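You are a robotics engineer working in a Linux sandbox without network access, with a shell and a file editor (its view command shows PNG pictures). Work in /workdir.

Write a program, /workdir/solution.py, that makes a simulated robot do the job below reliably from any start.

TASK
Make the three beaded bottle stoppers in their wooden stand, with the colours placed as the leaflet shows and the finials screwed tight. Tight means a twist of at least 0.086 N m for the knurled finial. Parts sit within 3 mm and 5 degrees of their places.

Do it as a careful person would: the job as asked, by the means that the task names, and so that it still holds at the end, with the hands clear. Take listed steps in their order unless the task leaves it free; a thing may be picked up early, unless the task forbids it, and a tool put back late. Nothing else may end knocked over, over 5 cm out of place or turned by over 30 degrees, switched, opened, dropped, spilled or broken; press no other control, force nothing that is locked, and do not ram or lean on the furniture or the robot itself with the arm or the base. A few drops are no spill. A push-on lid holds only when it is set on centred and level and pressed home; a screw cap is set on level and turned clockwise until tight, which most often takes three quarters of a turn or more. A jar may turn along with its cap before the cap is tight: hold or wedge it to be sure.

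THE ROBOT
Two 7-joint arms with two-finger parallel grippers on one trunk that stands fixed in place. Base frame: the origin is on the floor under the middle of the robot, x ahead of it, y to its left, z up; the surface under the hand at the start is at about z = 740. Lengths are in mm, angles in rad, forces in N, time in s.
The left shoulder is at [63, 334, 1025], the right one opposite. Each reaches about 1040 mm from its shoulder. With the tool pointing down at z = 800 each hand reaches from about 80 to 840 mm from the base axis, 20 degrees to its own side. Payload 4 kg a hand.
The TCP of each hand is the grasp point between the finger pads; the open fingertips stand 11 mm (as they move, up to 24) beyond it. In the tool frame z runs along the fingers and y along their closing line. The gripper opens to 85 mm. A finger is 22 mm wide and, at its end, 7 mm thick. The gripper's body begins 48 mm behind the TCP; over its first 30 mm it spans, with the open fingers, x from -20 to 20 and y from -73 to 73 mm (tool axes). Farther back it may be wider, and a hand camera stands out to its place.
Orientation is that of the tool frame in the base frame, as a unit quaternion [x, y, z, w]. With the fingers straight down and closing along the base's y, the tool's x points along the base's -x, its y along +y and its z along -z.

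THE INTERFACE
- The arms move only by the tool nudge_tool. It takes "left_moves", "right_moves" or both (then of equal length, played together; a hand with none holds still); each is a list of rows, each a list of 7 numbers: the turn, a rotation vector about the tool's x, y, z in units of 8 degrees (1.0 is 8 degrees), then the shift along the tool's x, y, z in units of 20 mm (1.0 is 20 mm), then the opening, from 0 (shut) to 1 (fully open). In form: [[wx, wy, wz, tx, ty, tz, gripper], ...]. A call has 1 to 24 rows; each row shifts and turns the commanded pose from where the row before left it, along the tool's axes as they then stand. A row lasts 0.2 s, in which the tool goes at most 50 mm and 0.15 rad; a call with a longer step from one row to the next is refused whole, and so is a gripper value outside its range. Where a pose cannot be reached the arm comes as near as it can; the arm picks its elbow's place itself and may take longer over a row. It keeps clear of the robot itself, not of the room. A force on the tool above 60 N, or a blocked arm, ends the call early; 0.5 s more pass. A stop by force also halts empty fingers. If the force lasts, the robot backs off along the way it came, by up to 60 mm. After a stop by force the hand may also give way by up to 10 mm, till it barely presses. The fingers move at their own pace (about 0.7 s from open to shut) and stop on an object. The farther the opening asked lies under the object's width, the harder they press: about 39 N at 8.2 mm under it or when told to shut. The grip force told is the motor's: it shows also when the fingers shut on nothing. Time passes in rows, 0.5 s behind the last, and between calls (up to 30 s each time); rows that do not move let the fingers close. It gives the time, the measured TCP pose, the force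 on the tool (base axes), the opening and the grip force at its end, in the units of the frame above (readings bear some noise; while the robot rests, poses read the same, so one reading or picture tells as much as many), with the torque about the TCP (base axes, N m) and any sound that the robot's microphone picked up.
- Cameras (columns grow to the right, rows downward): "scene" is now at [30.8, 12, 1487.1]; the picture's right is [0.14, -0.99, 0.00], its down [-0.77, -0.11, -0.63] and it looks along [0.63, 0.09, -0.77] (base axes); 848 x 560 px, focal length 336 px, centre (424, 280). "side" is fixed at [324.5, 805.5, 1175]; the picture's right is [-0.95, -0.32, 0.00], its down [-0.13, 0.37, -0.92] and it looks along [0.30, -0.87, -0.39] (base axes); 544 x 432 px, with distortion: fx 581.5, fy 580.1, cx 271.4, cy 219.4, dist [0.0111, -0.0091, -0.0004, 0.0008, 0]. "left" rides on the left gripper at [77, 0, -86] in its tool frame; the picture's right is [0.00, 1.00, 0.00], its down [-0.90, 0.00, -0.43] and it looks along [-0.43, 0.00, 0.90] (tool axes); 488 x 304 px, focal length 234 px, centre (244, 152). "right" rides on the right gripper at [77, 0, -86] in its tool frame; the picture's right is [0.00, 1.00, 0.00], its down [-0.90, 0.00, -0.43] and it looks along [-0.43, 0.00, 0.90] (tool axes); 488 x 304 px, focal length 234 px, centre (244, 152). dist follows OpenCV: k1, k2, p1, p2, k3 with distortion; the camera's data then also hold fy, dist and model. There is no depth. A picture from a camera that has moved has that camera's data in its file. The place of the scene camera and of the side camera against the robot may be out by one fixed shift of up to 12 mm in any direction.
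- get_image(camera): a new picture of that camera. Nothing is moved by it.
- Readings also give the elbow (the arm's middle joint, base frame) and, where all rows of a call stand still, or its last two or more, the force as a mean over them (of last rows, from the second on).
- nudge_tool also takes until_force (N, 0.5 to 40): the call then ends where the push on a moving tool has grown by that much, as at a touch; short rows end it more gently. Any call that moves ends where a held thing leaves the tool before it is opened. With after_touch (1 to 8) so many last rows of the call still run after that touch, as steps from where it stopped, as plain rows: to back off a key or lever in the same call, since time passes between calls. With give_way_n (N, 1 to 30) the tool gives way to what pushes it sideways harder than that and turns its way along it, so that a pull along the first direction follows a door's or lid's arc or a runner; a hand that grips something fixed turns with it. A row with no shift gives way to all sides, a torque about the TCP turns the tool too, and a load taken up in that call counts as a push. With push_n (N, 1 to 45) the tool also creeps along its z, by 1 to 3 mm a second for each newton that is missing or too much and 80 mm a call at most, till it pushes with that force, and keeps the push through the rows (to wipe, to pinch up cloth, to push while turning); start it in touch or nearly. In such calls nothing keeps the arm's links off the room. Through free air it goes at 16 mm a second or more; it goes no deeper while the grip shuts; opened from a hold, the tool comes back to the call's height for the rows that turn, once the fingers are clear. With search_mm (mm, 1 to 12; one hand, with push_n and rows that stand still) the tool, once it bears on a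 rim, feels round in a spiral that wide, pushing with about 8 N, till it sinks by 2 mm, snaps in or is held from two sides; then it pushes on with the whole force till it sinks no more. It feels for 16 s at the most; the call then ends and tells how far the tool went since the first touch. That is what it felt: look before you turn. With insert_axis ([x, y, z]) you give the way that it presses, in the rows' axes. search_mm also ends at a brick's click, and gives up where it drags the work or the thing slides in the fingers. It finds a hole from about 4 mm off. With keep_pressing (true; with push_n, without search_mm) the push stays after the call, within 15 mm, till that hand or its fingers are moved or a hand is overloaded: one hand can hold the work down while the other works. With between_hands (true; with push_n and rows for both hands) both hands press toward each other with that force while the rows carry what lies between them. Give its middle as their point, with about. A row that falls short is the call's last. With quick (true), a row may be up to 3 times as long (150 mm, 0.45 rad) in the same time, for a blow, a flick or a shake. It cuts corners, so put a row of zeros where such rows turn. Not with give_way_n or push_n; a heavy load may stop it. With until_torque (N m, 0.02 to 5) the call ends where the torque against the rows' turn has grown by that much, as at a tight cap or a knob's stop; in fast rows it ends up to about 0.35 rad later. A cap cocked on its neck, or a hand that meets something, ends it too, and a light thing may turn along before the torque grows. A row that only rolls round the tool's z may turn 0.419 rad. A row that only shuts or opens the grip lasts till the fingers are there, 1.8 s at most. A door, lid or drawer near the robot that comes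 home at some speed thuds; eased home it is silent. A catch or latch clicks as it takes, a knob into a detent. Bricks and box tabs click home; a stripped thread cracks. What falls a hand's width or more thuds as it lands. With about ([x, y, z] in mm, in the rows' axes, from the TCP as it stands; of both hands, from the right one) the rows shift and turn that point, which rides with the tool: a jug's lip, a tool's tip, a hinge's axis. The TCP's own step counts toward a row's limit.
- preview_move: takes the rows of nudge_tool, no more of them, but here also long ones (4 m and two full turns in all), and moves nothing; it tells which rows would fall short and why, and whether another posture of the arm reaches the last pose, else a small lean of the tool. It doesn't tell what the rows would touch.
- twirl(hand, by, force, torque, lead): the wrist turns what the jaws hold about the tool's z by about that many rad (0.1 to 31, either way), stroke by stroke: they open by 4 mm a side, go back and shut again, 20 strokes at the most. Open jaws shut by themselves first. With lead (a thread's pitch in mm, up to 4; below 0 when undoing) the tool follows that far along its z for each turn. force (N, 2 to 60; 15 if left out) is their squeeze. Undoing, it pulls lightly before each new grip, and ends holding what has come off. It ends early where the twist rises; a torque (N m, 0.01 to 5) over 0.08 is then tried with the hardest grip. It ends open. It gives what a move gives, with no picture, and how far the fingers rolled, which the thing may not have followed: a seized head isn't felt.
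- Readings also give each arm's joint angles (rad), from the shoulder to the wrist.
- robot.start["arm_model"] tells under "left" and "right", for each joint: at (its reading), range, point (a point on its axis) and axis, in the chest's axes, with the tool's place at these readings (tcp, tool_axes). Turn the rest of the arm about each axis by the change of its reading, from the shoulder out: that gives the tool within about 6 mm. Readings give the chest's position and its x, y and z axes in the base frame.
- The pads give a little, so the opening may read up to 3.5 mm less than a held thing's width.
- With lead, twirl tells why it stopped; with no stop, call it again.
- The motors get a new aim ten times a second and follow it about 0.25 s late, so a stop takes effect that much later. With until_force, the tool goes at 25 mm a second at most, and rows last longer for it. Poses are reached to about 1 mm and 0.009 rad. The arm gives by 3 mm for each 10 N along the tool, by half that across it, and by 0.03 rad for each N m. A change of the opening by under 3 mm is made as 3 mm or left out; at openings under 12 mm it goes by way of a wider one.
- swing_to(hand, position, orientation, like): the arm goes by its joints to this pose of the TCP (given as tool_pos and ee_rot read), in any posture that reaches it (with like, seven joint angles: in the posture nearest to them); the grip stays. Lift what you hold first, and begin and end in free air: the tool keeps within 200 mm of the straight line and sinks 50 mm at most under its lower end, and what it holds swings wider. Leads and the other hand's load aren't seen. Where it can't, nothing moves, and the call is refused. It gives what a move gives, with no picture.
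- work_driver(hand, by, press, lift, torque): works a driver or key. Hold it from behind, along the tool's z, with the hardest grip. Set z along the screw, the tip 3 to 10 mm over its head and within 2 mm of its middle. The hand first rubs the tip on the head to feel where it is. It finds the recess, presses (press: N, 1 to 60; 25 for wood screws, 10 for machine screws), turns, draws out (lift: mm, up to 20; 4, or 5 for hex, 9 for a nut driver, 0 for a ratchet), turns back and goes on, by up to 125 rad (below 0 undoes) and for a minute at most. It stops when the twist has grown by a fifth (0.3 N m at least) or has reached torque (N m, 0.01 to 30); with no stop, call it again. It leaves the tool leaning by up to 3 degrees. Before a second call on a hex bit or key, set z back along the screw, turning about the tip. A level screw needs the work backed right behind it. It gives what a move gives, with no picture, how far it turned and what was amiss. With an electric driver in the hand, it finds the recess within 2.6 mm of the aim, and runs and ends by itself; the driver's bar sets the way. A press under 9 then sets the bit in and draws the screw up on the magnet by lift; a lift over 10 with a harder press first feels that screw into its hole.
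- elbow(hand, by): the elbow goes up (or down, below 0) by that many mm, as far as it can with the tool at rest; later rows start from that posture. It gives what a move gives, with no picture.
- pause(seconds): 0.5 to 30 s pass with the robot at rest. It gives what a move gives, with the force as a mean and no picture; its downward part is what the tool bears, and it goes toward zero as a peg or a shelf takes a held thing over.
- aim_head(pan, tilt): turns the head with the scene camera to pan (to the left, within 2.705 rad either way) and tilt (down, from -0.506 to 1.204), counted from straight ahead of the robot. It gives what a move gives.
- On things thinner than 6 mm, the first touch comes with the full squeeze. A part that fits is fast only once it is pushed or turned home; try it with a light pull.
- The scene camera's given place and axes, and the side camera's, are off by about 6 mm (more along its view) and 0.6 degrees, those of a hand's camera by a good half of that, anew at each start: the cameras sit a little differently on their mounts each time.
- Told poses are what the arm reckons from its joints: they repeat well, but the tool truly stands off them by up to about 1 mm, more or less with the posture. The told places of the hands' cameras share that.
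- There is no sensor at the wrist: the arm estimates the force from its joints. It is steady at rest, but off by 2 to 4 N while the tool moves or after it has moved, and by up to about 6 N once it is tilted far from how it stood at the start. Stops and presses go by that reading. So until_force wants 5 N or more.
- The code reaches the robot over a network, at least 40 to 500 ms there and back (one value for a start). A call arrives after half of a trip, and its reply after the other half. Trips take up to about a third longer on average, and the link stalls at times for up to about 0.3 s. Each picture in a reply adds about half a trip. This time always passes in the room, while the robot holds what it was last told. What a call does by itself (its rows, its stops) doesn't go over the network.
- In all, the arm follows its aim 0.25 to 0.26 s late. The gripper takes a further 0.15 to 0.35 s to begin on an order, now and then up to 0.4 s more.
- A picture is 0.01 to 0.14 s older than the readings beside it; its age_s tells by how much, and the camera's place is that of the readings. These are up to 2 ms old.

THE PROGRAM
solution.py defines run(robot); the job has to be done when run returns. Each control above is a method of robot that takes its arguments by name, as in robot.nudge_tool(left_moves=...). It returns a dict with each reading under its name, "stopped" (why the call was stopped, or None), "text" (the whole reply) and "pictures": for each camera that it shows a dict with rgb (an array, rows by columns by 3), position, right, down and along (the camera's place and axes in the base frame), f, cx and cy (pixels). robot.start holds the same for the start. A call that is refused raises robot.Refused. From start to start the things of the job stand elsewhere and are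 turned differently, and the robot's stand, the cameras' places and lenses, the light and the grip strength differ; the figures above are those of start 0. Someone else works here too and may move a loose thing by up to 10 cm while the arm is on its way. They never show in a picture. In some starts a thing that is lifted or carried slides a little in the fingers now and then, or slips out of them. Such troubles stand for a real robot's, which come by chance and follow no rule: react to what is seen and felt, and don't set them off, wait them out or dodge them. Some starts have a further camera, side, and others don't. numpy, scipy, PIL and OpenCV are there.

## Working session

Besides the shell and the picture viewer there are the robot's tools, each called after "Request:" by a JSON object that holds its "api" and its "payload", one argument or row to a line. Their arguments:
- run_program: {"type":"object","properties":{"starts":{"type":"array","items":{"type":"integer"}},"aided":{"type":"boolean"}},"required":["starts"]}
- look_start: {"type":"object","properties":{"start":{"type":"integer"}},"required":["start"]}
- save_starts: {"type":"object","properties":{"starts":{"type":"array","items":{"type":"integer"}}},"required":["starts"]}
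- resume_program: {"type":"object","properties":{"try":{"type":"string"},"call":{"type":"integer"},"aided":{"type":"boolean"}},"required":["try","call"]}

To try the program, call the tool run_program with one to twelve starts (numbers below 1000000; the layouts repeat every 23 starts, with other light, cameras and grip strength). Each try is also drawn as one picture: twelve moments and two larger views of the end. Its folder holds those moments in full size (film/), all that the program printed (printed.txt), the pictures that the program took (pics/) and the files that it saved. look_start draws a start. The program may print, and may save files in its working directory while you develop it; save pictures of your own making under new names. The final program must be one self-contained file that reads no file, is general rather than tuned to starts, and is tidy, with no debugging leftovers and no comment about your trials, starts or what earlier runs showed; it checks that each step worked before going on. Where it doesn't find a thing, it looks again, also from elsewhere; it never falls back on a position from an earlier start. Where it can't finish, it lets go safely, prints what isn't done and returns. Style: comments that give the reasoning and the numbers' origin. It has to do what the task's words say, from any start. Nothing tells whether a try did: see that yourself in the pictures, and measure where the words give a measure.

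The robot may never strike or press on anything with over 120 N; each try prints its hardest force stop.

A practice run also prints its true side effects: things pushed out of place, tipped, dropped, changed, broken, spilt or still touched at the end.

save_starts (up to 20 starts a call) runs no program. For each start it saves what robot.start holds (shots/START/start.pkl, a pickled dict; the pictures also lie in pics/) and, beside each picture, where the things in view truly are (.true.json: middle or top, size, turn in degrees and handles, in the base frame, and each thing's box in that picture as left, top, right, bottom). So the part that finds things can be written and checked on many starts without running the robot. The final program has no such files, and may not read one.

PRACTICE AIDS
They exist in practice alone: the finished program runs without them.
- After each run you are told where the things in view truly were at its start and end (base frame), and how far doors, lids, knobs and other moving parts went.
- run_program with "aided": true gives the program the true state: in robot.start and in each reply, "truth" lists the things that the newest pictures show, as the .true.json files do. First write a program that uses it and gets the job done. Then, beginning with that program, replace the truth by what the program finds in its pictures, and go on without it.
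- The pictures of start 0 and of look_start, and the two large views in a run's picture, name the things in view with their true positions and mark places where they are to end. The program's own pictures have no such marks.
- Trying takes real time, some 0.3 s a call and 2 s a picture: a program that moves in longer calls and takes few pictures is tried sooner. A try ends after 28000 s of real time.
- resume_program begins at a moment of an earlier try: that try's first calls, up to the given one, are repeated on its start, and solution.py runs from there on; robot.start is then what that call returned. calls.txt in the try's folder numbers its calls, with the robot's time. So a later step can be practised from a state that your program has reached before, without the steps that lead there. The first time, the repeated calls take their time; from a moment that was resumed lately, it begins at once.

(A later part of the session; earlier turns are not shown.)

```bash
cd /workdir && ls && cat build.sh && wc -l src/*.py && cat src/a_head.py src/b_space.py src/c_arm.py
```

```text
build.sh
data.py
dev.py
e1.py
e2.py
e3.py
e4.py
e5.py
ed.py
lg.py
lib0.py
mont.py
p1.py
p2.py
p3.py
pics
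rl.py
runs
sheet.py
shots
solution.py
src
src_v1
start0
tru.py
tru2.py
v
x1.py
x10.py
x2.py
x3.py
x4.py
x5.py
x6.py
x7.py
x8.py
x9.py
y1.py
y10.py
y11.py
y2.py
y3.py
y4.py
y5.py
y6.py
y7.py
y8.py
y9.py
#!/bin/bash
cd /workdir
cat src/a_head.py src/b_space.py src/c_arm.py src/d_vision.py src/e_plan.py src/f_job.py > solution.py
if [ "$1" = "debug" ] || [ "$1" = "drop" ]; then cat src/z_debug.py >> solution.py; fi
if [ "$1" = "drop" ]; then cat src/z_drop.py src/z_cfg.py >> solution.py; fi
python3 -c "import ast;ast.parse(open('solution.py').read())" && wc -l solution.py
  181 src/a_head.py
  101 src/b_space.py
  180 src/c_arm.py
  326 src/d_vision.py
  210 src/e_plan.py
  392 src/f_job.py
   11 src/z_cfg.py
   74 src/z_debug.py
   36 src/z_drop.py
 1511 total
"""Builds three beaded bottle stoppers in their stand, in the leaflet's order.

The hand cameras are first calibrated against the stand, and the colours are
read off the leaflet.  Every part is then looked at closely just before it is
gripped, stood upright or brought nearer if it has to be, set in its place by
touch, and checked there.  Lengths are in mm, angles in rad, forces in N.
"""
import itertools
from collections import namedtuple
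from functools import lru_cache

import cv2
import numpy as np
from scipy.ndimage import maximum_filter1d
from scipy.optimize import least_squares, linear_sum_assignment
from scipy.spatial.transform import Rotation

# ---------------------------------------------------------------- the kit
# Sizes as measured on the kit.  What is fixed to the board is given in the stand's
# frame: origin in the middle of its top, x away from the robot, y to the left, z up.
STAND_HALF, BOARD_HALF, TABLE_HALF = (35.0, 100.0), (160.0, 310.0), 600.0
RACK_Z, BOARD_Z, TABLE_Z = -10.0, -54.0, -68.0
SOCKET_Y = (68.0, 0.0, -68.0)               # left to right, as on the leaflet
SOCKET_CORNER = 15.3                        # from a socket's middle to a corner
RACK_XY = [(x, 165.0) for x in (-50.0, 20.0, 90.0)]
BLANK_HOLES = RACK_XY + [(0.0, y) for y in SOCKET_Y]
PEG_XY = [(x, y) for y in (240.0, -165.0) for x in (-50.0, 20.0, 90.0)]
PEG_FOOT = 6.0                              # a disc on its peg rides this high
ROD_TOP = 56.0                              # of a seated blank
# x from, x to, y from, y to, top: the stand, the rack and the six clips round the stand.
FIXTURES = ([(-35, 35, -100, 100, 0), (-68, 108, 147, 183, RACK_Z)]
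            + [(x - 7, x + 7, y - 13, y + 13, -43) for x in (-42, 42) for y in (-78, 78)]
            + [(-13, 13, y - 7, y + 7, -43) for y in (-107, 107)])
# Marks on the board that can pass for a part: the two ends of its label and its corners.
MARKS = [(-146, 240), (-146, 280)] + list(itertools.product((-155, 155), (-305, 305)))
# The leaflet leans back from its foot behind the board up to the wall.
LEAFLET_FOOT, LEAFLET_LEAN, LEAFLET_HALF, WALL_X = 182.0, np.radians(55), 225.0, 370.0
SURFACE_Z = 740.0                           # the table as the task gives it, until it is felt

# All parts are round about an axis.  outline: (radius, height) from the point that is
# gripped; holes: their rims, likewise; width: what the jaws read on it; seat: that
# point's height over the stand's top when the part is home; depth: how far the
# fingertips may pass it without getting in the way there.
Kind = namedtuple("Kind", "name outline holes width seat depth")
BLANK = Kind("blank", ((4, -49), (9.5, -9), (13.9, -9), (13.9, 9), (2.7, 9), (2.7, 55)),
             (), 24.0, 1.0, -0.5)
DISC = Kind("disc bead", ((10.3, -6), (12.6, -4.5), (13.4, -2.2), (13.5, 0),
                          (13.4, 2.2), (12.6, 4.5), (10.3, 6)),
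            ((2.9, -6), (2.9, 6)), 26.8, 16.0, 5.0)
SWIRL = Kind("swirl bead", ((4.0, -13), (9.8, -11.3), (13.7, -8.2), (15.8, -4.2), (16.4, 0),
                            (15.8, 4.2), (13.7, 8.2), (9.8, 11.3), (4.0, 13)),
             ((2.9, -13), (2.9, 13)), 32.8, 35.0, 9.0)
FINIAL = Kind("finial", ((10.3, -10), (10.3, 3), (9.1, 5.7), (6.8, 8.1), (3.5, 9.6), (1.0, 10)),
              ((2.9, -10),), 20.8, 58.0, 7.5)
PITCH, THREAD = 0.8, 4.8                    # a finial goes on by six turns
# Colours as log(red / green), log(blue / green), counted from the grey of the table.
GREY = (0.08, -0.1)
COLOURS = {DISC: {"white": (0.0, 0.0), "yellow": (0.18, -1.23), "purple": (0.37, 0.64)},
           SWIRL: {"blue": (-0.09, 0.43), "green": (-0.33, -0.36), "orange": (0.48, -0.23)},
           BLANK: {"steel": (0.0, 0.0)}, FINIAL: {"steel": (0.03, -0.02)}}

# ---------------------------------------------------------------- geometry
UP = np.array([0.0, 0.0, 1.0])
UPPER_ARM, FOREARM, HAND = 420.8, 314.5, 309.5      # link lengths, from arm_model
CAMERA, FULL_OPEN = np.array([77.0, 0.0, -86.0]), 85.0


def unit(v):
    return v / np.linalg.norm(v)


def wrap(angle):
    return (angle + np.pi) % (2 * np.pi) - np.pi


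def turn(rotvec):
    return Rotation.from_rotvec(rotvec).as_matrix()


def about_z(angle):
    c, s = np.cos(angle), np.sin(angle)
    return np.array([[c, -s, 0.0], [s, c, 0.0], [0.0, 0.0, 1.0]])


def heading(v):
    return np.arctan2(v[1], v[0])


def apart(a, b):
    """Distance between two points as seen from above."""
    return float(np.hypot(a[0] - b[0], a[1] - b[1]))


def tool_axes(yaw, pitch=0.0):
    """Fingers down with the camera's side towards yaw; pitch swings them that way."""
    c, s = np.cos(pitch), np.sin(pitch)
    return about_z(yaw) @ np.array([[c, 0.0, s], [0.0, -1.0, 0.0], [s, 0.0, -c]])


def swing(a, b):
    """Rotation vector of the shortest turn from direction a to direction b."""
    axis = np.cross(a, b)
    size = np.linalg.norm(axis)
    return axis / size * np.arctan2(size, a @ b) if size > 1e-9 else np.zeros(3)


def grid(reach, step, height=0.0):
    """Shifts on a square grid about zero, in layers if a height is given."""
    across, up = (np.arange(-round(r / step), round(r / step) + 1) * step for r in (reach, height))
    return np.array(list(itertools.product(across, across, up)), float)


def profile(kind):
    """The outline, closed onto the axis at both ends."""
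    return np.array(((0, kind.outline[0][1]), *kind.outline, (0, kind.outline[-1][1])), float)


class Part:
    """A part of the kit and what is known of its pose."""

    def __init__(self, kind, pos, axis=UP, spin=0.0, colour="steel"):
        self.kind, self.colour = kind, colour
        self.pos, self.axis = np.array(pos, float), np.array(axis, float)
        self.spin = spin            # heading of a flat of a blank's hexagon
        self.seen_by = None         # the arm whose close look gave the pose
        self.snags = 0              # how often the fingers have met something on their way to it
        self.home = False

    @property
    def name(self):
        return f"{self.colour} {self.kind.name}"

    @property
    def upright(self):
        return self.axis[2] > np.cos(np.radians(12))

    def take_pose(self, other):
        self.pos, self.axis, self.spin = other.pos, other.axis, other.spin

    def rings(self):
        """Points on its surface, one ring for each point of its profile."""
        u = unit(np.cross(self.axis, UP if abs(self.axis[2]) < 0.9 else (1.0, 0.0, 0.0)))
        angles = np.arange(24)[:, None] * np.pi / 12
        ring = np.cos(angles) * u + np.sin(angles) * np.cross(self.axis, u)
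        r, h = profile(self.kind).T
        return self.pos + r[:, None, None] * ring + h[:, None, None] * self.axis


def under(kind, axis):
    """How high over its floor a part with this axis has its grip point."""
    if kind is BLANK:               # it hangs in a hole by its hexagon, or lies on a flat of it
        return 9.0 if axis[2] > 0.9 else 12.0 + 9.0 * axis[2]
    return max(r * np.sqrt(max(0.0, 1 - axis[2] ** 2)) - h * axis[2] for r, h in kind.outline)


class Stand:
    """The stand's pose, which also places the board and all that is fixed to it."""

    def __init__(self, pos, yaw):
        self.pos, self.yaw = np.array(pos, float), float(yaw)

    def to_base(self, points):
        return np.asarray(points, float) @ about_z(self.yaw).T + self.pos

    def from_base(self, points):
        return (np.asarray(points, float) - self.pos) @ about_z(self.yaw)

    def socket(self, index, height=0.0):
        return self.to_base((0.0, SOCKET_Y[index], height))

    def floor(self, points):
        """Height of the surface that a loose part at each place rests on.  The board counts
        as 4 mm wider: a part on the table cannot have its middle that near to it."""
        x, y, _ = np.moveaxis(self.from_base(points), -1, 0)
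        z = np.where((abs(x) < BOARD_HALF[0] + 4) & (abs(y) < BOARD_HALF[1] + 4), BOARD_Z, TABLE_Z)
        for x0, x1, y0, y1, top in FIXTURES[:2]:
            z = np.where((x0 < x) & (x < x1) & (y0 < y) & (y < y1), top, z)
        for px, py in PEG_XY:
            z = np.where(np.hypot(x - px, y - py) < 8, BOARD_Z + PEG_FOOT, z)
        return self.pos[2] + z


# ---------------------------------------------------------------- free space
def fingertip(opening):
    """How far the fingertips stand beyond the TCP: they swing on 57 mm links,
    from 11 mm when open to 24 mm when shut."""
    sine = opening / 2 / 57.15 - 0.094
    return 11.0 + 57.15 * (np.sqrt(1 - sine ** 2) - 0.763)


# A finger as its camera shows it: half width, span outwards from the pad's face and span back
# from the tip, for the pad, its back, the brace, the inner link, the knuckle and the outer link.
FINGER = [(11, 0, 7, 0, 38), (11, 7, 15, 10, 45), (11, 15, 21, 28, 45),
          (20, 1, 16, 40, 66), (14, 16, 31, 43, 58), (14, 25, 39, 54, 70)]
# Gripper body, wrist, cable box, hand camera and the module above it.
BODY_BOXES = [(-22, 22, -73, 73, -100, -44), (-42, 42, -42, 42, -340, -80),
              (-60, -38, -25, 25, -120, -80), (40, 100, -18, 18, -125, -76),
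              (0, 95, -50, 50, -168, -135)]


def finger_boxes(opening):
    """Both fingers as boxes (x0, x1, y0, y1, z0, z1) in the tool frame."""
    y, tip = opening / 2, fingertip(opening)
    return [(-x, x, side * (y + y0), side * min(y + y1, 73), tip - z1, tip - z0)
            for x, y0, y1, z0, z1 in FINGER for side in (1, -1)]


def box_skin(box, step):
    """Points about `step` apart on the faces of a box."""
    ticks = [np.linspace(a, b, int(abs(b - a) / step) + 2) for a, b in zip(box[::2], box[1::2])]
    grid = np.stack(np.meshgrid(*ticks, indexing="ij"), -1)
    inner = np.zeros(grid.shape[:3], bool)
    inner[1:-1, 1:-1, 1:-1] = True
    return grid[~inner]


@lru_cache(maxsize=None)
def hand_skin(opening):
    """The hand as two point sets: the fingers, which work close, and all the rest."""
    return (np.vstack([box_skin(box, 6) for box in finger_boxes(opening)]),
            np.vstack([box_skin(box, 12) for box in BODY_BOXES]))


CIRCLE = np.array([about_z(k * np.pi / 12)[:, 0] for k in range(24)])


class Terrain:
    """Everything on the table as a height map, one cell per mm in the stand's frame.

    Nothing overhangs, so a pose that is free can be reached straight from above.
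    """
    CORNER, SIZE = np.array([-560, -700]), (1000, 1400)

    def __init__(self, stand, parts, leaflet):
        self.stand, self.grown = stand, {}
        self.caution = 5            # more margin for all but the fingers: its shape is known less well
        xs, ys = np.indices(self.SIZE, sparse=True)
        xs, ys = xs + self.CORNER[0], ys + self.CORNER[1]
        slope = np.maximum(xs - LEAFLET_FOOT + 4, 0) * np.tan(LEAFLET_LEAN)
        height = TABLE_Z + slope * ((leaflet[0] < ys) & (ys < leaflet[1]))
        room = (xs > WALL_X) | (ys > TABLE_HALF)                    # the wall and the shelf
        self.height = np.where(room, 900, height).astype(np.float32)
        x, y = BOARD_HALF
        for x0, x1, y0, y1, top in [(-x, x, -y, y, BOARD_Z)] + FIXTURES:
            self.raise_to([(x0, y0), (x0, y1), (x1, y1), (x1, y0)], top)
        for peg in PEG_XY:
            self.raise_to(peg + 10 * CIRCLE[:, :2], BOARD_Z + PEG_FOOT)
            self.raise_to(peg + 3 * CIRCLE[:, :2], BOARD_Z + PEG_FOOT + 9)
        for part in parts:
            skin = stand.from_base(part.rings())
            for band in map(np.vstack, zip(skin, skin[1:])):
                self.raise_to(band[:, :2], band[:, 2].max())

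    def raise_to(self, points, top):
        cells = np.round(np.asarray(points) - self.CORNER).astype(np.int32).clip(0, np.array(self.SIZE) - 1)
        low, high = cells.min(0), cells.max(0) + 1
        inside = np.zeros(high - low, np.uint8)
        cv2.fillConvexPoly(inside, cv2.convexHull(np.ascontiguousarray((cells - low)[:, ::-1])), 1)
        patch = self.height[low[0]:high[0], low[1]:high[1]]
        patch[inside > 0] = np.maximum(patch[inside > 0], top)

    def depth(self, points, margin):
        """How far each point lies under the map once that is widened by the margin."""
        if margin not in self.grown:
            disc = cv2.getStructuringElement(cv2.MORPH_ELLIPSE, (2 * margin + 1,) * 2)
            self.grown[margin] = cv2.dilate(self.height, disc)
        local = self.stand.from_base(points)
        cells = np.round(local[..., :2] - self.CORNER).astype(int).clip(0, np.array(self.SIZE) - 1)
        return self.grown[margin][cells[..., 0], cells[..., 1]] - local[..., 2]

    def lift(self, pos, rot, opening, margin):
        """How far the hand must rise from this pose to be free (below 0: it is)."""
        fingers, rest = hand_skin(round(opening))
        return max(self.depth(pos + fingers @ rot.T, margin).max(),
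                   self.depth(pos + rest @ rot.T, margin + self.caution).max() + self.caution)

    def hides(self, eye, target):
        """Whether something other than the target (20 mm round it) blocks the view."""
        line = target + np.linspace(0.0, 0.8, 40)[:, None] * (eye - target)
        beyond = np.linalg.norm((line - target)[:, :2], axis=1) > 20
        return bool((self.depth(line, 2)[beyond] > 0).any())


# ---------------------------------------------------------------- the arms
class Trouble(Exception):
    """A step did not go as planned; the caller looks again and starts it anew."""


class Lost(Trouble):
    """A part is not where it was thought to be, so the table has to be searched."""


class Arm:
    """One arm: its readings, its reach and its basic moves."""

    def __init__(self, robot, readings, name):
        self.robot, self.readings, self.name = robot, readings, name
        self.side = 1 if name == "left" else -1
        model = robot.start["arm_model"][name]
        self.shoulder = np.add(robot.start["chest position"], model["point"][1])
        self.asked = self.opening       # the opening that rows keep
        self.load = None                # the held part, posed in the tool frame
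        self.mount = np.zeros(6)        # correction of the hand camera, see View
        self.stand = None               # as this arm reckons it; the two differ by up to 2 mm
        self.parked = self.stuck = False

    @property
    def pos(self):
        return np.array(self.readings[self.name + "_tool_pos"], float)

    @property
    def rot(self):
        return Rotation.from_quat(self.readings[self.name + "_ee_rot"]).as_matrix()

    @property
    def opening(self):
        return float(self.readings[self.name + "_opening"])

    @property
    def awkward(self):
        """Whether the arm has let its elbow swing out, which winds the shoulder to its stop."""
        _, shoulder, upper_arm, *_ = self.readings[self.name + "_joint angles"]
        return self.stuck or shoulder < -0.3 or abs(upper_arm) > 1.5

    def call(self, tool, **arguments):
        reply = getattr(self.robot, tool)(**arguments)
        self.readings.update({k: v for k, v in reply.items() if k.startswith(("left_", "right_"))})
        return reply

    def look(self):
        return View(self.call("get_image", camera=self.name)["pictures"][self.name], self)

    def wrist_roll(self, pos, rot, slack=0.0):
        """The last joint's angle at this pose with the elbow up, or None if out of reach.
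        The limits stay off the stretched arm, the straight wrist and the joints' ends."""
        wrist = pos - HAND * rot[:, 2] - self.shoulder
        span = np.linalg.norm(wrist)
        if not 330 - 300 * slack < span < 722 + 50 * slack:
            return None
        along = wrist / span
        normal = unit(np.array([-along[1], along[0], 0.0]))
        foot = (UPPER_ARM ** 2 - FOREARM ** 2 + span ** 2) / (2 * span)
        elbow = foot * along + np.sqrt(UPPER_ARM ** 2 - foot ** 2) * np.cross(along, normal)
        forearm = (wrist - elbow) / FOREARM
        hinge = unit(np.cross(forearm, rot[:, 2]))
        roll = np.arctan2(-hinge @ rot[:, 0], -hinge @ rot[:, 1])
        bend = np.arccos(forearm @ rot[:, 2])
        fits = 0.35 - slack < bend < 1.85 + slack and hinge @ normal > -0.2 - slack
        return roll if fits and abs(roll) < 2.65 + 2 * slack else None

    def reaches(self, pos, rot, rise):
        """The wrist's roll at a pose that the arm reaches and can rise from, else None."""
        return None if self.wrist_roll(pos + rise * UP, rot, 0.12) is None else self.wrist_roll(pos, rot)

    def lean_and_yaw(self, pos, rot):
        """An orientation as a lean from straight down after a turn about the vertical.
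        The yaw is wound as the wrist is, so paths never cross its dead angle."""
        lean = swing(-UP, rot[:, 2])
        yaw = heading((turn(-lean) @ rot)[:, 0])
        middle = heading(pos - HAND * rot[:, 2] - self.shoulder)
        middle -= self.wrist_roll(pos, rot, 0.2) or 0.0
        return lean, middle + wrap(yaw - middle)

    def line(self, start, end, step):
        """Poses along a straight move, one per row (0.13 rad stays under a row's limit)."""
        (lean0, yaw0), (lean1, yaw1) = self.lean_and_yaw(*start), self.lean_and_yaw(*end)
        angle = np.hypot(np.linalg.norm(lean1 - lean0), yaw1 - yaw0)
        count = int(max(np.linalg.norm(end[0] - start[0]) / step, angle / 0.125)) + 1
        return [(start[0] + s * (end[0] - start[0]),
                 turn(lean0 + s * (lean1 - lean0)) @ tool_axes(yaw0 + s * (yaw1 - yaw0)))
                for s in np.linspace(0, 1, count + 1)]

    def play(self, rows, **options):
        """Runs rows of (turn, shift) in the tool's axes; tells whether they were cut short."""
        self.parked = False
        grip = min(1.0, self.asked / FULL_OPEN)
        rows = [[*map(float, w / np.radians(8)), *map(float, t / 20), grip] for w, t in rows]
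        for i in range(0, len(rows), 24):
            reply = self.call("nudge_tool", **{self.name + "_moves": rows[i:i + 24]}, **options)
            if self.load and self.opening < 12:      # no part is that thin where it is gripped
                self.load = None
                raise Trouble("the part left the fingers")
            if reply["stopped"]:
                return True
        return False

    def move(self, pos, rot, step=40.0):
        poses = self.line((self.pos, self.rot), (pos, rot), step)
        rows = [(Rotation.from_matrix(r0.T @ r1).as_rotvec(), r0.T @ (p1 - p0))
                for (p0, r0), (p1, r1) in zip(poses, poses[1:])]
        if self.play(rows) or np.linalg.norm(self.pos - pos) > 8:
            self.stuck = True
            raise Trouble(f"the {self.name} arm did not get where it was sent")

    def settle(self, pos, rot, within=0.6):
        """A move ends up to 1 mm off; a few corrections bring it closer."""
        for _ in range(5):
            self.move(pos, rot, 15.0)
            if apart(self.pos, pos) < within:
                return

    def rise(self, by, step=15.0):
        count = int(abs(by) / step) + 1
        self.play([(np.zeros(3), self.rot.T @ UP * by / count)] * count)

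    def feel(self, to, step=3.0):
        """Goes straight to a point; tells whether a touch ended the move.  7 N is over the
        force reading's error, and a third of what makes the board slide."""
        way = to - self.pos
        count = int(np.linalg.norm(way) / step) + 1
        return self.play([(np.zeros(3), way @ self.rot / count)] * count, until_force=7)

    def lower(self, height, step=3.0):
        return self.feel(np.append(self.pos[:2], height), step)

    def feel_in(self):
        """From a touch on a rim, spirals until the part sinks in."""
        self.play([(np.zeros(3), np.zeros(3))] * 2, push_n=6, search_mm=4,
                  insert_axis=[float(v) for v in self.rot.T @ -UP])

    def grip(self, opening):
        self.asked, self.load = opening, None
        self.play([(np.zeros(3), np.zeros(3))])

    def let_go(self):
        self.grip(max(self.opening, 20.0) + 12)
        self.rise(30)

    def travel(self, pos, rot, terrain):
        """Goes straight as seen from above, and only as high as it must to clear all by
        about 12 mm: height costs reach, and a part that slips should not fall far."""
        path = self.line((self.pos, self.rot), (pos, rot), 10.0)
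        lifts = [terrain.lift(p, r, self.opening if self.load else self.asked, 8) for p, r in path]
        if self.load:
            skin = self.load.rings()
            lifts = np.maximum(lifts, [terrain.depth(p + skin @ r.T, 8).max() for p, r in path])
        direct = np.array([p[2] for p, _ in path])
        heights = np.maximum(direct, maximum_filter1d(direct + lifts + 12, 3))
        if heights[0] > direct[0] + 1:
            self.rise(heights[0] - direct[0])
        at, step = 0, 30.0 if self.load else 45.0
        while at < len(path) - 1:           # each leg goes as far as a straight line stays clear
            at = max(end for end in range(at + 1, len(path))
                     if (np.linspace(heights[at], heights[end], end - at + 1) > heights[at:end + 1] - 2).all())
            self.move(np.append(path[at][0][:2], heights[at]), path[at][1], step)
        if heights[-1] > pos[2] + 1:
            self.move(pos, rot, 20.0)

    def park_pose(self):
        """High beside the board, out of the other arm's way and of the head's view."""
        return np.array([430.0, 400.0 * self.side, 1060.0]), tool_axes(0.0)

    def unwind(self):
        """Swings by the joints to the park pose, elbow up and the wrist mid-range."""
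        pos, rot = self.park_pose()
        try:
            self.call("swing_to", hand=self.name, position=pos.tolist(),
                      orientation=Rotation.from_matrix(rot).as_quat().tolist(),
                      like=[-0.18, 0.2, 0.0, 1.6, 0.0, 1.35, 0.0])
        except self.robot.Refused:
            self.move(pos, rot)
        self.parked, self.stuck = True, False
```

```bash
cd /workdir && cat src/d_vision.py
```

```text
# ---------------------------------------------------------------- pictures
class View:
    """A picture, its camera, and the edges in it."""

    def __init__(self, picture, arm=None):
        self.rgb, self.arm = picture["rgb"], arm
        self.told_eye = np.array(picture["position"], float)
        self.told_axes = np.array([picture[k] for k in ("right", "down", "along")], float)
        self.focal, self.centre = picture["f"], np.array([picture["cx"], picture["cy"]]) - 0.5
        self.open = np.ones(self.rgb.shape[:2], np.uint8)       # 0 where the fingers are
        if arm:
            for box in finger_boxes(arm.opening):
                corners = self.project(arm.pos + box_skin(box, 99) @ arm.rot.T)
                cv2.fillConvexPoly(self.open, cv2.convexHull(corners.astype(np.int32)), 0)
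            self.open = cv2.erode(self.open, np.ones((17, 17), np.uint8))
        # Logarithms make contrasts independent of exposure, colour cast and shade.
        self.log = np.log(cv2.GaussianBlur(self.rgb.astype(np.float32), (0, 0), 0.8) + 12)
        gx, gy = (cv2.Scharr(self.log, -1, dx, 1 - dx, scale=1 / 32) for dx in (1, 0))
        xx, xy, yy = (gx * gx).mean(2), (gx * gy).mean(2), (gy * gy).mean(2)
        self.tensor = np.dstack([xx - yy, 2 * xy, xx + yy])
        # Each edge becomes a vector at twice its angle, so its polarity drops out, and of
        # length about 1 however strong it is, so chrome's faint rim counts like its glints.
        energy = xx + yy + 0.015 ** 2
        scale = np.sqrt(energy * cv2.GaussianBlur(energy, (0, 0), 2.0))
        # The third plane marks strong contrast of any direction, such as glints.
        glints = (xx + yy) / (xx + yy + 0.07 ** 2)
        self.edges = np.dstack([(xx - yy) / scale, 2 * xy / scale, glints]) * self.open[..., None]

    @property
    def mount(self):
        """Shift and turn of the camera from its told place, in its own axes."""
        return self.arm.mount if self.arm else np.zeros(6)

    @property
    def eye(self):
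        return self.told_eye + self.mount[:3] @ self.told_axes

    def project(self, points):
        local = (points - self.eye) @ (turn(self.mount[3:]) @ self.told_axes).T
        return self.centre + self.focal * local[..., :2] / np.maximum(local[..., 2:], 10.0)

    @staticmethod
    def sample(image, pixels):
        """Values at an (m, n, 2) array of pixels; 0 outside the picture."""
        return cv2.remap(image, pixels.astype(np.float32), None, cv2.INTER_LINEAR)

    def match(self, shifts, lines, weights, glints=None):
        """For each shift of the lines (n, 2, 3): how many pixels of edge run along them."""
        pixels = self.project(lines.reshape(-1, 3) + shifts[:, None]).reshape(len(shifts), -1, 2, 2)
        dx, dy = np.moveaxis(pixels[:, :, 1] - pixels[:, :, 0], -1, 0)
        found = self.sample(self.edges, pixels.mean(2))
        along = found[..., 0] * (dy * dy - dx * dx) - found[..., 1] * 2 * dx * dy
        length = np.hypot(dx, dy) + 1e-6
        return along / length @ weights + (0 if glints is None else found[..., 2] * length @ glints)

    def colours(self, pixels):
        """The colours at an (m, n, 2) array of pixels, and which of them can be trusted."""
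        log, rgb = self.sample(self.log, pixels), self.sample(self.rgb, pixels)
        good = (self.sample(self.open, pixels) > 0) & (rgb.max(-1) < 250)
        return log[..., ::2] - log[..., 1:2] - GREY, good

    def nearest_edges(self, lines, reach):
        """For each line: its normal, the strongest edge within reach pixels along
        that, and whether there is one."""
        pixels = self.project(lines)
        normal = (pixels[:, 1] - pixels[:, 0])[:, ::-1] * (1, -1)
        normal /= np.linalg.norm(normal, axis=1, keepdims=True)
        steps = np.arange(-reach, reach + 0.1, 0.25)
        found = self.sample(self.edges, pixels.mean(1) + steps[:, None, None] * normal)
        strength = found[..., 0] * (normal[:, 0] ** 2 - normal[:, 1] ** 2) + found[..., 1] * 2 * normal.prod(1)
        peak = np.maximum(strength - 0.75 * strength.max(0), 0) + 1e-9
        return normal, pixels.mean(1) + (steps @ peak / peak.sum(0))[:, None] * normal, strength.max(0) > 0.6


def chop(corners, step, closed=True):
    """A polygon's sides as short lines."""
    corners = np.array(corners, float)
    lines = []
    for a, b in zip(corners, np.roll(corners, -1, 0) if closed else corners[1:]):
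        points = np.linspace(a, b, int(np.linalg.norm(b - a) / step) + 2)
        lines.append(np.stack([points[:-1], points[1:]], 1))
    return np.vstack(lines)


def rectangle(half, z):
    return [(sx * half[0], sy * half[1], z) for sx, sy in ((1, 1), (-1, 1), (-1, -1), (1, -1))]


HEXAGON = np.array([about_z(k * np.pi / 3) @ (0, SOCKET_CORNER, 0) for k in range(6)])
STAND_LINES = np.vstack([chop(rectangle(STAND_HALF, 0), 4)]
                        + [chop(HEXAGON + (0, y, 0), 4) for y in SOCKET_Y])
BOARD_LINES = chop(rectangle(BOARD_HALF, BOARD_Z), 20)


def find_stand(view):
    """Searches the head's picture for the outlines of the board and of the stand's top."""
    lines = np.vstack([BOARD_LINES, chop(rectangle(STAND_HALF, 0), 14)])
    weights, best = np.ones(len(lines)), None
    middle = np.array([620.0, 0.0, SURFACE_Z - TABLE_Z])
    shifts = grid(300, 6) * (0.6, 1, 0) + middle
    for yaw in np.radians(np.arange(-21, 22, 1.5)):
        scores = view.match(shifts, lines @ about_z(yaw).T, weights)
        if not best or scores.max() > best[0]:
            best = scores.max(), Stand(shifts[scores.argmax()], yaw)
    return best


def fit_stand(views, stand, arm):
    """Finds the stand's place and the camera's mount that best explain the views.
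    Returns the stand and the share of its outline that then lies on an edge."""
    # With the mount unknown the views disagree by many mm, so each is first searched alone.
    shifts, lines = grid(36, 2, 6), stand.to_base(STAND_LINES)
    aims = [view.nearest_edges(lines + shifts[view.match(shifts, lines, np.ones(len(lines))).argmax()], 3)
            for view in views]
    # The unknowns, in units of their likely size: the stand's x, y and yaw, then the mount.
    sizes = np.array([20, 20, 0.05, 4, 4, 4, 0.006, 0.006, 0.006])

    def pose(x):
        arm.mount = (x * sizes)[3:]
        return Stand(stand.pos + (x * sizes)[:3] * (1, 1, 0), stand.yaw + x[2] * sizes[2])

    def gaps(x):
        middles = pose(x).to_base(STAND_LINES.mean(1))
        return np.concatenate([((view.project(middles) - aim) * normal).sum(1)[seen]
                               for view, (normal, aim, seen) in zip(views, aims)])

    x = np.zeros(9)
    for reach in (60, 12, 4, 3, 2, 2):
        if reach < 10:
            aims = [view.nearest_edges(pose(x).to_base(STAND_LINES), reach) for view in views]
        # The arctangent mutes stray edges; a view's points err together, so each counts little.
        x = least_squares(lambda x: np.append(np.arctan(gaps(x) * 3 / reach) * reach / 6, x), x).x
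    return pose(x), np.sum(abs(gaps(x)) < 1) / (len(views) * len(STAND_LINES))


@lru_cache(maxsize=None)
def mesh(kind):
    """A part's surface as lines (n, 2, 3), with the normals of the two faces at each
    (n, 2, 3) and which of them are creases, lie on the knurl or ring the dome."""
    corners = profile(kind)
    r, h = np.vstack([corners[:1], chop(corners, 2.5, closed=False)[:, 1]]).T[..., None]
    angles = np.arange(25) * np.pi / 12
    if kind is BLANK:
        r = np.where(r > 13.8, 12 / np.cos((angles + np.pi / 6) % (np.pi / 3) - np.pi / 6), r)
    points = np.stack(np.broadcast_arrays(r * np.cos(angles), r * np.sin(angles), h), -1)
    faces = np.cross(points[1:, 1:] - points[:-1, :-1], points[1:, :-1] - points[:-1, 1:])
    faces /= np.linalg.norm(faces, axis=2, keepdims=True)
    round_lines = np.stack([points[1:-1, :-1], points[1:-1, 1:]], 2), np.stack([faces[:-1], faces[1:]], 2)
    long_lines = np.stack([points[:-1, :-1], points[1:, :-1]], 2), np.stack([faces, np.roll(faces, 1, 1)], 2)
    lines, normals = (np.vstack([a.reshape(-1, 2, 3), b.reshape(-1, 2, 3)])
                      for a, b in zip(round_lines, long_lines))
    crease = (normals[:, 0] * normals[:, 1]).sum(1) < np.cos(np.radians(50))
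    for radius, height in kind.holes:
        ring = chop([about_z(a) @ (radius, 0, height) for a in angles[:-1:2]], 9)
        lines, crease = np.vstack([lines, ring]), np.append(crease, [True] * len(ring))
        normals = np.vstack([normals, np.tile(UP * np.sign(height), (len(ring), 2, 1))])
    level = lines[:, 0, 2] == lines[:, 1, 2]
    knurled = (abs(normals[..., 2]) < 0.01).sum(1) * (kind is FINIAL)
    dome = level & (lines[:, 0, 2] > 4) & (kind is FINIAL)
    return lines, normals, crease | (knurled == 1), (knurled == 2) & ~level, dome


def outline(part, eye, floor=0.0):
    """The lines of a part that show from this eye, with their weights as edges and as glints.

    Chrome mirrors the table, so a finial's silhouette alone hardly tells how it lies.
    But its knurl draws streaks along the axis and its dome is full of glints.
    """
    lines, normals, crease, knurl, dome = mesh(part.kind)
    rot = turn(swing(UP, part.axis) if part.axis[2] > -0.999 else (np.pi, 0, 0)) @ about_z(part.spin)
    sight = (eye - part.pos) @ rot - lines.mean(1)
    facing = np.einsum("nfk,nk->nf", normals, sight / np.linalg.norm(sight, axis=1, keepdims=True))
    front = facing > 0
    edge = (front[:, 0] != front[:, 1]) | (crease & front[:, 0])
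    square = np.maximum(facing.min(1), 0)
    weights, glints = np.where(edge, 1.0, 0.9 * knurl * square), 0.35 * dome * square
    lines = part.pos + lines @ rot.T
    shown = (weights + glints > 0) & (lines[..., 2].min(1) > floor - 0.5)
    return lines[shown], weights[shown], glints[shown]


def unlike(colours, model):
    """How far colours are from a model colour, which may show paler or deeper."""
    model = np.array(model)
    depth = np.clip(colours @ model / max(model @ model, 1e-6), 0.8, 2.5)
    return np.linalg.norm(colours - depth[..., None] * model, axis=-1)


def colour_at(views, pos):
    """The median colour within 7 mm of a point; grey if no view shows it."""
    found = []
    for view in views:
        colours, good = view.colours(view.project(pos + 1.75 * grid(4, 1))[None])
        found.extend(colours[good])
    return np.median(found, axis=0) if len(found) > 8 else np.zeros(2)


def read_leaflet(view, stand):
    """The colours in the picture of the finished stoppers, left to right, and the y of the
    leaflet's middle; None if they cannot be told.

    There the swirl beads are 45 mm apart, each 4.5 mm lower than the last and 13 mm over
    its disc; the middle one is some 95 mm up the sheet and 26 mm left of its middle.
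    """
    up, left = np.meshgrid(np.arange(50, 140.0), np.arange(-150, 200.0), indexing="ij")
    sheet = np.dstack([LEAFLET_FOOT + up * np.cos(LEAFLET_LEAN), left, TABLE_Z + up * np.sin(LEAFLET_LEAN)])
    colours, _ = view.colours(view.project(stand.to_base(sheet)))

    def misfits(kind, patch, drop):
        maps = {name: cv2.blur(np.minimum(unlike(colours, model), 0.6), patch)
                for name, model in COLOURS[kind].items()}
        return {order: sum(np.roll(maps[name], (drop + round(4.5 * k), 45 * k), (0, 1))
                           for k, name in zip((-1, 0, 1), order)) / 3
                for order in itertools.permutations(maps)}

    swirls, discs = misfits(SWIRL, (17, 13), 0), misfits(DISC, (11, 5), 13)
    together = np.min(list(swirls.values()), 0) + np.min(list(discs.values()), 0)
    at = np.unravel_index(together.argmin(), together.shape)
    orders = {}
    for kind, misfit in ((SWIRL, swirls), (DISC, discs)):
        best, second = sorted(misfit, key=lambda order: misfit[order][at])[:2]
        if misfit[best][at] > 0.25 or misfit[second][at] < misfit[best][at] + 0.1:
            return None
        orders[kind] = best
    return orders, left[at] - 26


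def find_spots(views, stand, masks):
    """Places where something small lies, as (position, strength).

    Such a thing has edges of all directions close together; the board's rim, its grain and
    the shadows have not.  masks are (points, searched): each point set's shape in turn is
    taken out of the search or put back in.
    """
    x, y = np.meshgrid(np.arange(-410, 350, 2.0), np.arange(-580, 580, 2.0), indexing="ij")
    points = stand.to_base(np.dstack([x, y, 0 * x]))
    points[..., 2] = stand.floor(points) + 12
    total, weight = 0.0, 0.3
    for view in views:
        free = np.ones_like(view.open)
        for shape, searched in masks:
            cv2.fillConvexPoly(free, cv2.convexHull(np.round(view.project(shape)).astype(np.int32)), int(searched))
        free = cv2.erode(free * view.open, np.ones((5, 5), np.uint8), borderValue=0).astype(np.float32)
        window = 7 * view.focal / (view.eye[2] - stand.pos[2] - BOARD_Z)       # 7 mm, in pixels
        tensor = view.tensor * (free / (view.tensor[..., 2] + 0.04 ** 2))[..., None]
        tensor = cv2.GaussianBlur(tensor, (0, 0), window)
        pixels = view.project(points)
        shown = view.sample(cv2.GaussianBlur(free, (0, 0), window) * free, pixels)
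        total += shown * view.sample(tensor[..., 2] - np.hypot(tensor[..., 0], tensor[..., 1]), pixels)
        weight += shown ** 2
    strength = total / weight
    peaks = (strength == cv2.dilate(strength, np.ones((9, 9), np.uint8))) & (strength > 0.1)
    return list(zip(points[peaks], strength[peaks]))


def resting_poses(kind, guess, terrain):
    """The ways in which a loose part may rest at about this place."""
    stand = terrain.stand

    def at(point, axis, spin=0.0, height=None):
        return Part(kind, (*point[:2], stand.floor(point) + (height or under(kind, axis))), axis, spin)

    if kind is FINIAL:
        return [at(guess, axis) for axis in (UP, -UP, *CIRCLE)]
    if kind is not BLANK:                   # a bead is the same from both ends
        return [at(guess, axis) for axis in (UP, *CIRCLE[:12])]
    spins = np.radians(range(-30, 30, 10))
    holes = [hole for hole in stand.to_base([(*xy, 5) for xy in BLANK_HOLES])
             if apart(hole, guess) < 45 and terrain.depth(hole, 0) < 0]
    poses = [at(hole, UP, spin) for hole in holes for spin in spins]
    if any(apart(hole, guess) < 4 for hole in holes):
        return poses
    # Out of its hole it stands on its tip, or lies on a flat with or without the tip down.
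    # A search may have marked either half of its length.
    return poses + [at(guess, UP, spin, -BLANK.outline[0][1]) for spin in spins] + [
        at(guess + about_z(yaw) @ (along, 0, 0), about_z(yaw) @ unit(np.array([1, 0, slope])), yaw)
        for yaw in np.radians(range(0, 360, 8)) for slope in (0, 0.18) for along in (20, -28)]


class Sighting:
    """The evidence for each of a part's resting poses and for shifts of it, view by view."""

    def __init__(self, poses, stand, reach):
        self.poses, self.views, self.scores = poses, [], 0.0
        self.floors = [stand.floor(pose.pos) for pose in poses]
        flat = grid(reach, reach / 12)
        self.shifts = [flat + np.outer(stand.floor(pose.pos + flat) - floor, UP)
                       for pose, floor in zip(poses, self.floors)]

    def add(self, view):
        self.views.append(view)
        self.scores += np.array([view.match(shifts, *outline(pose, view.eye, floor))
                                 for pose, shifts, floor in zip(self.poses, self.shifts, self.floors)])

    def best(self):
        """The likeliest pose, and its lead over all that point another way."""
        index, shift = np.unravel_index(self.scores.argmax(), self.scores.shape)
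        pose = self.poses[index]
        both_ends = pose.kind in (DISC, SWIRL)
        rivals = [scores.max() for other, scores in zip(self.poses, self.scores)
                  if (abs if both_ends else float)(other.axis @ pose.axis) < 0.75]
        found = Part(pose.kind, pose.pos + self.shifts[index][shift], pose.axis, pose.spin)
        return found, self.scores.max() - max(rivals, default=0.0)


def refine(part, views, floor, height=0.0):
    """Moves a part's pose to where it fits the views best, to a quarter of a mm."""
    pivots = [] if abs(part.axis[2]) > 0.9 else [UP]
    if pivots and part.kind is BLANK:       # it may lie across a hole or a clip
        pivots, height = [UP, unit(np.cross(UP, part.axis))], 6.0
    turns = [np.eye(3)] + [turn(np.radians(angle) * pivot) for pivot in pivots for angle in (-3, 3, -6, 6)]
    for shifts in [grid(2, 0.5, height)] * max(len(pivots), 1) + [grid(0.5, 0.25, min(height, 0.5))]:
        poses = [Part(part.kind, part.pos, change @ part.axis, part.spin) for change in turns]
        scores = np.array([sum(view.match(shifts, *outline(pose, view.eye, floor)) for view in views)
                           for pose in poses])
        index, shift = np.unravel_index(scores.argmax(), scores.shape)
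        part.pos, part.axis = part.pos + shifts[shift], poses[index].axis


def likeness(part, view, floor):
    """The share of a part's outline that the view bears out, as far as it can show it."""
    lines, weights, glints = outline(part, view.eye, floor)
    pixels = view.project(lines)
    length = np.linalg.norm(pixels[:, 1] - pixels[:, 0], axis=1) * view.sample(view.open, pixels.mean(1)[None])[0]
    return view.match(np.zeros((1, 3)), lines, weights, glints)[0] / (length @ (weights + glints) + 10)
```

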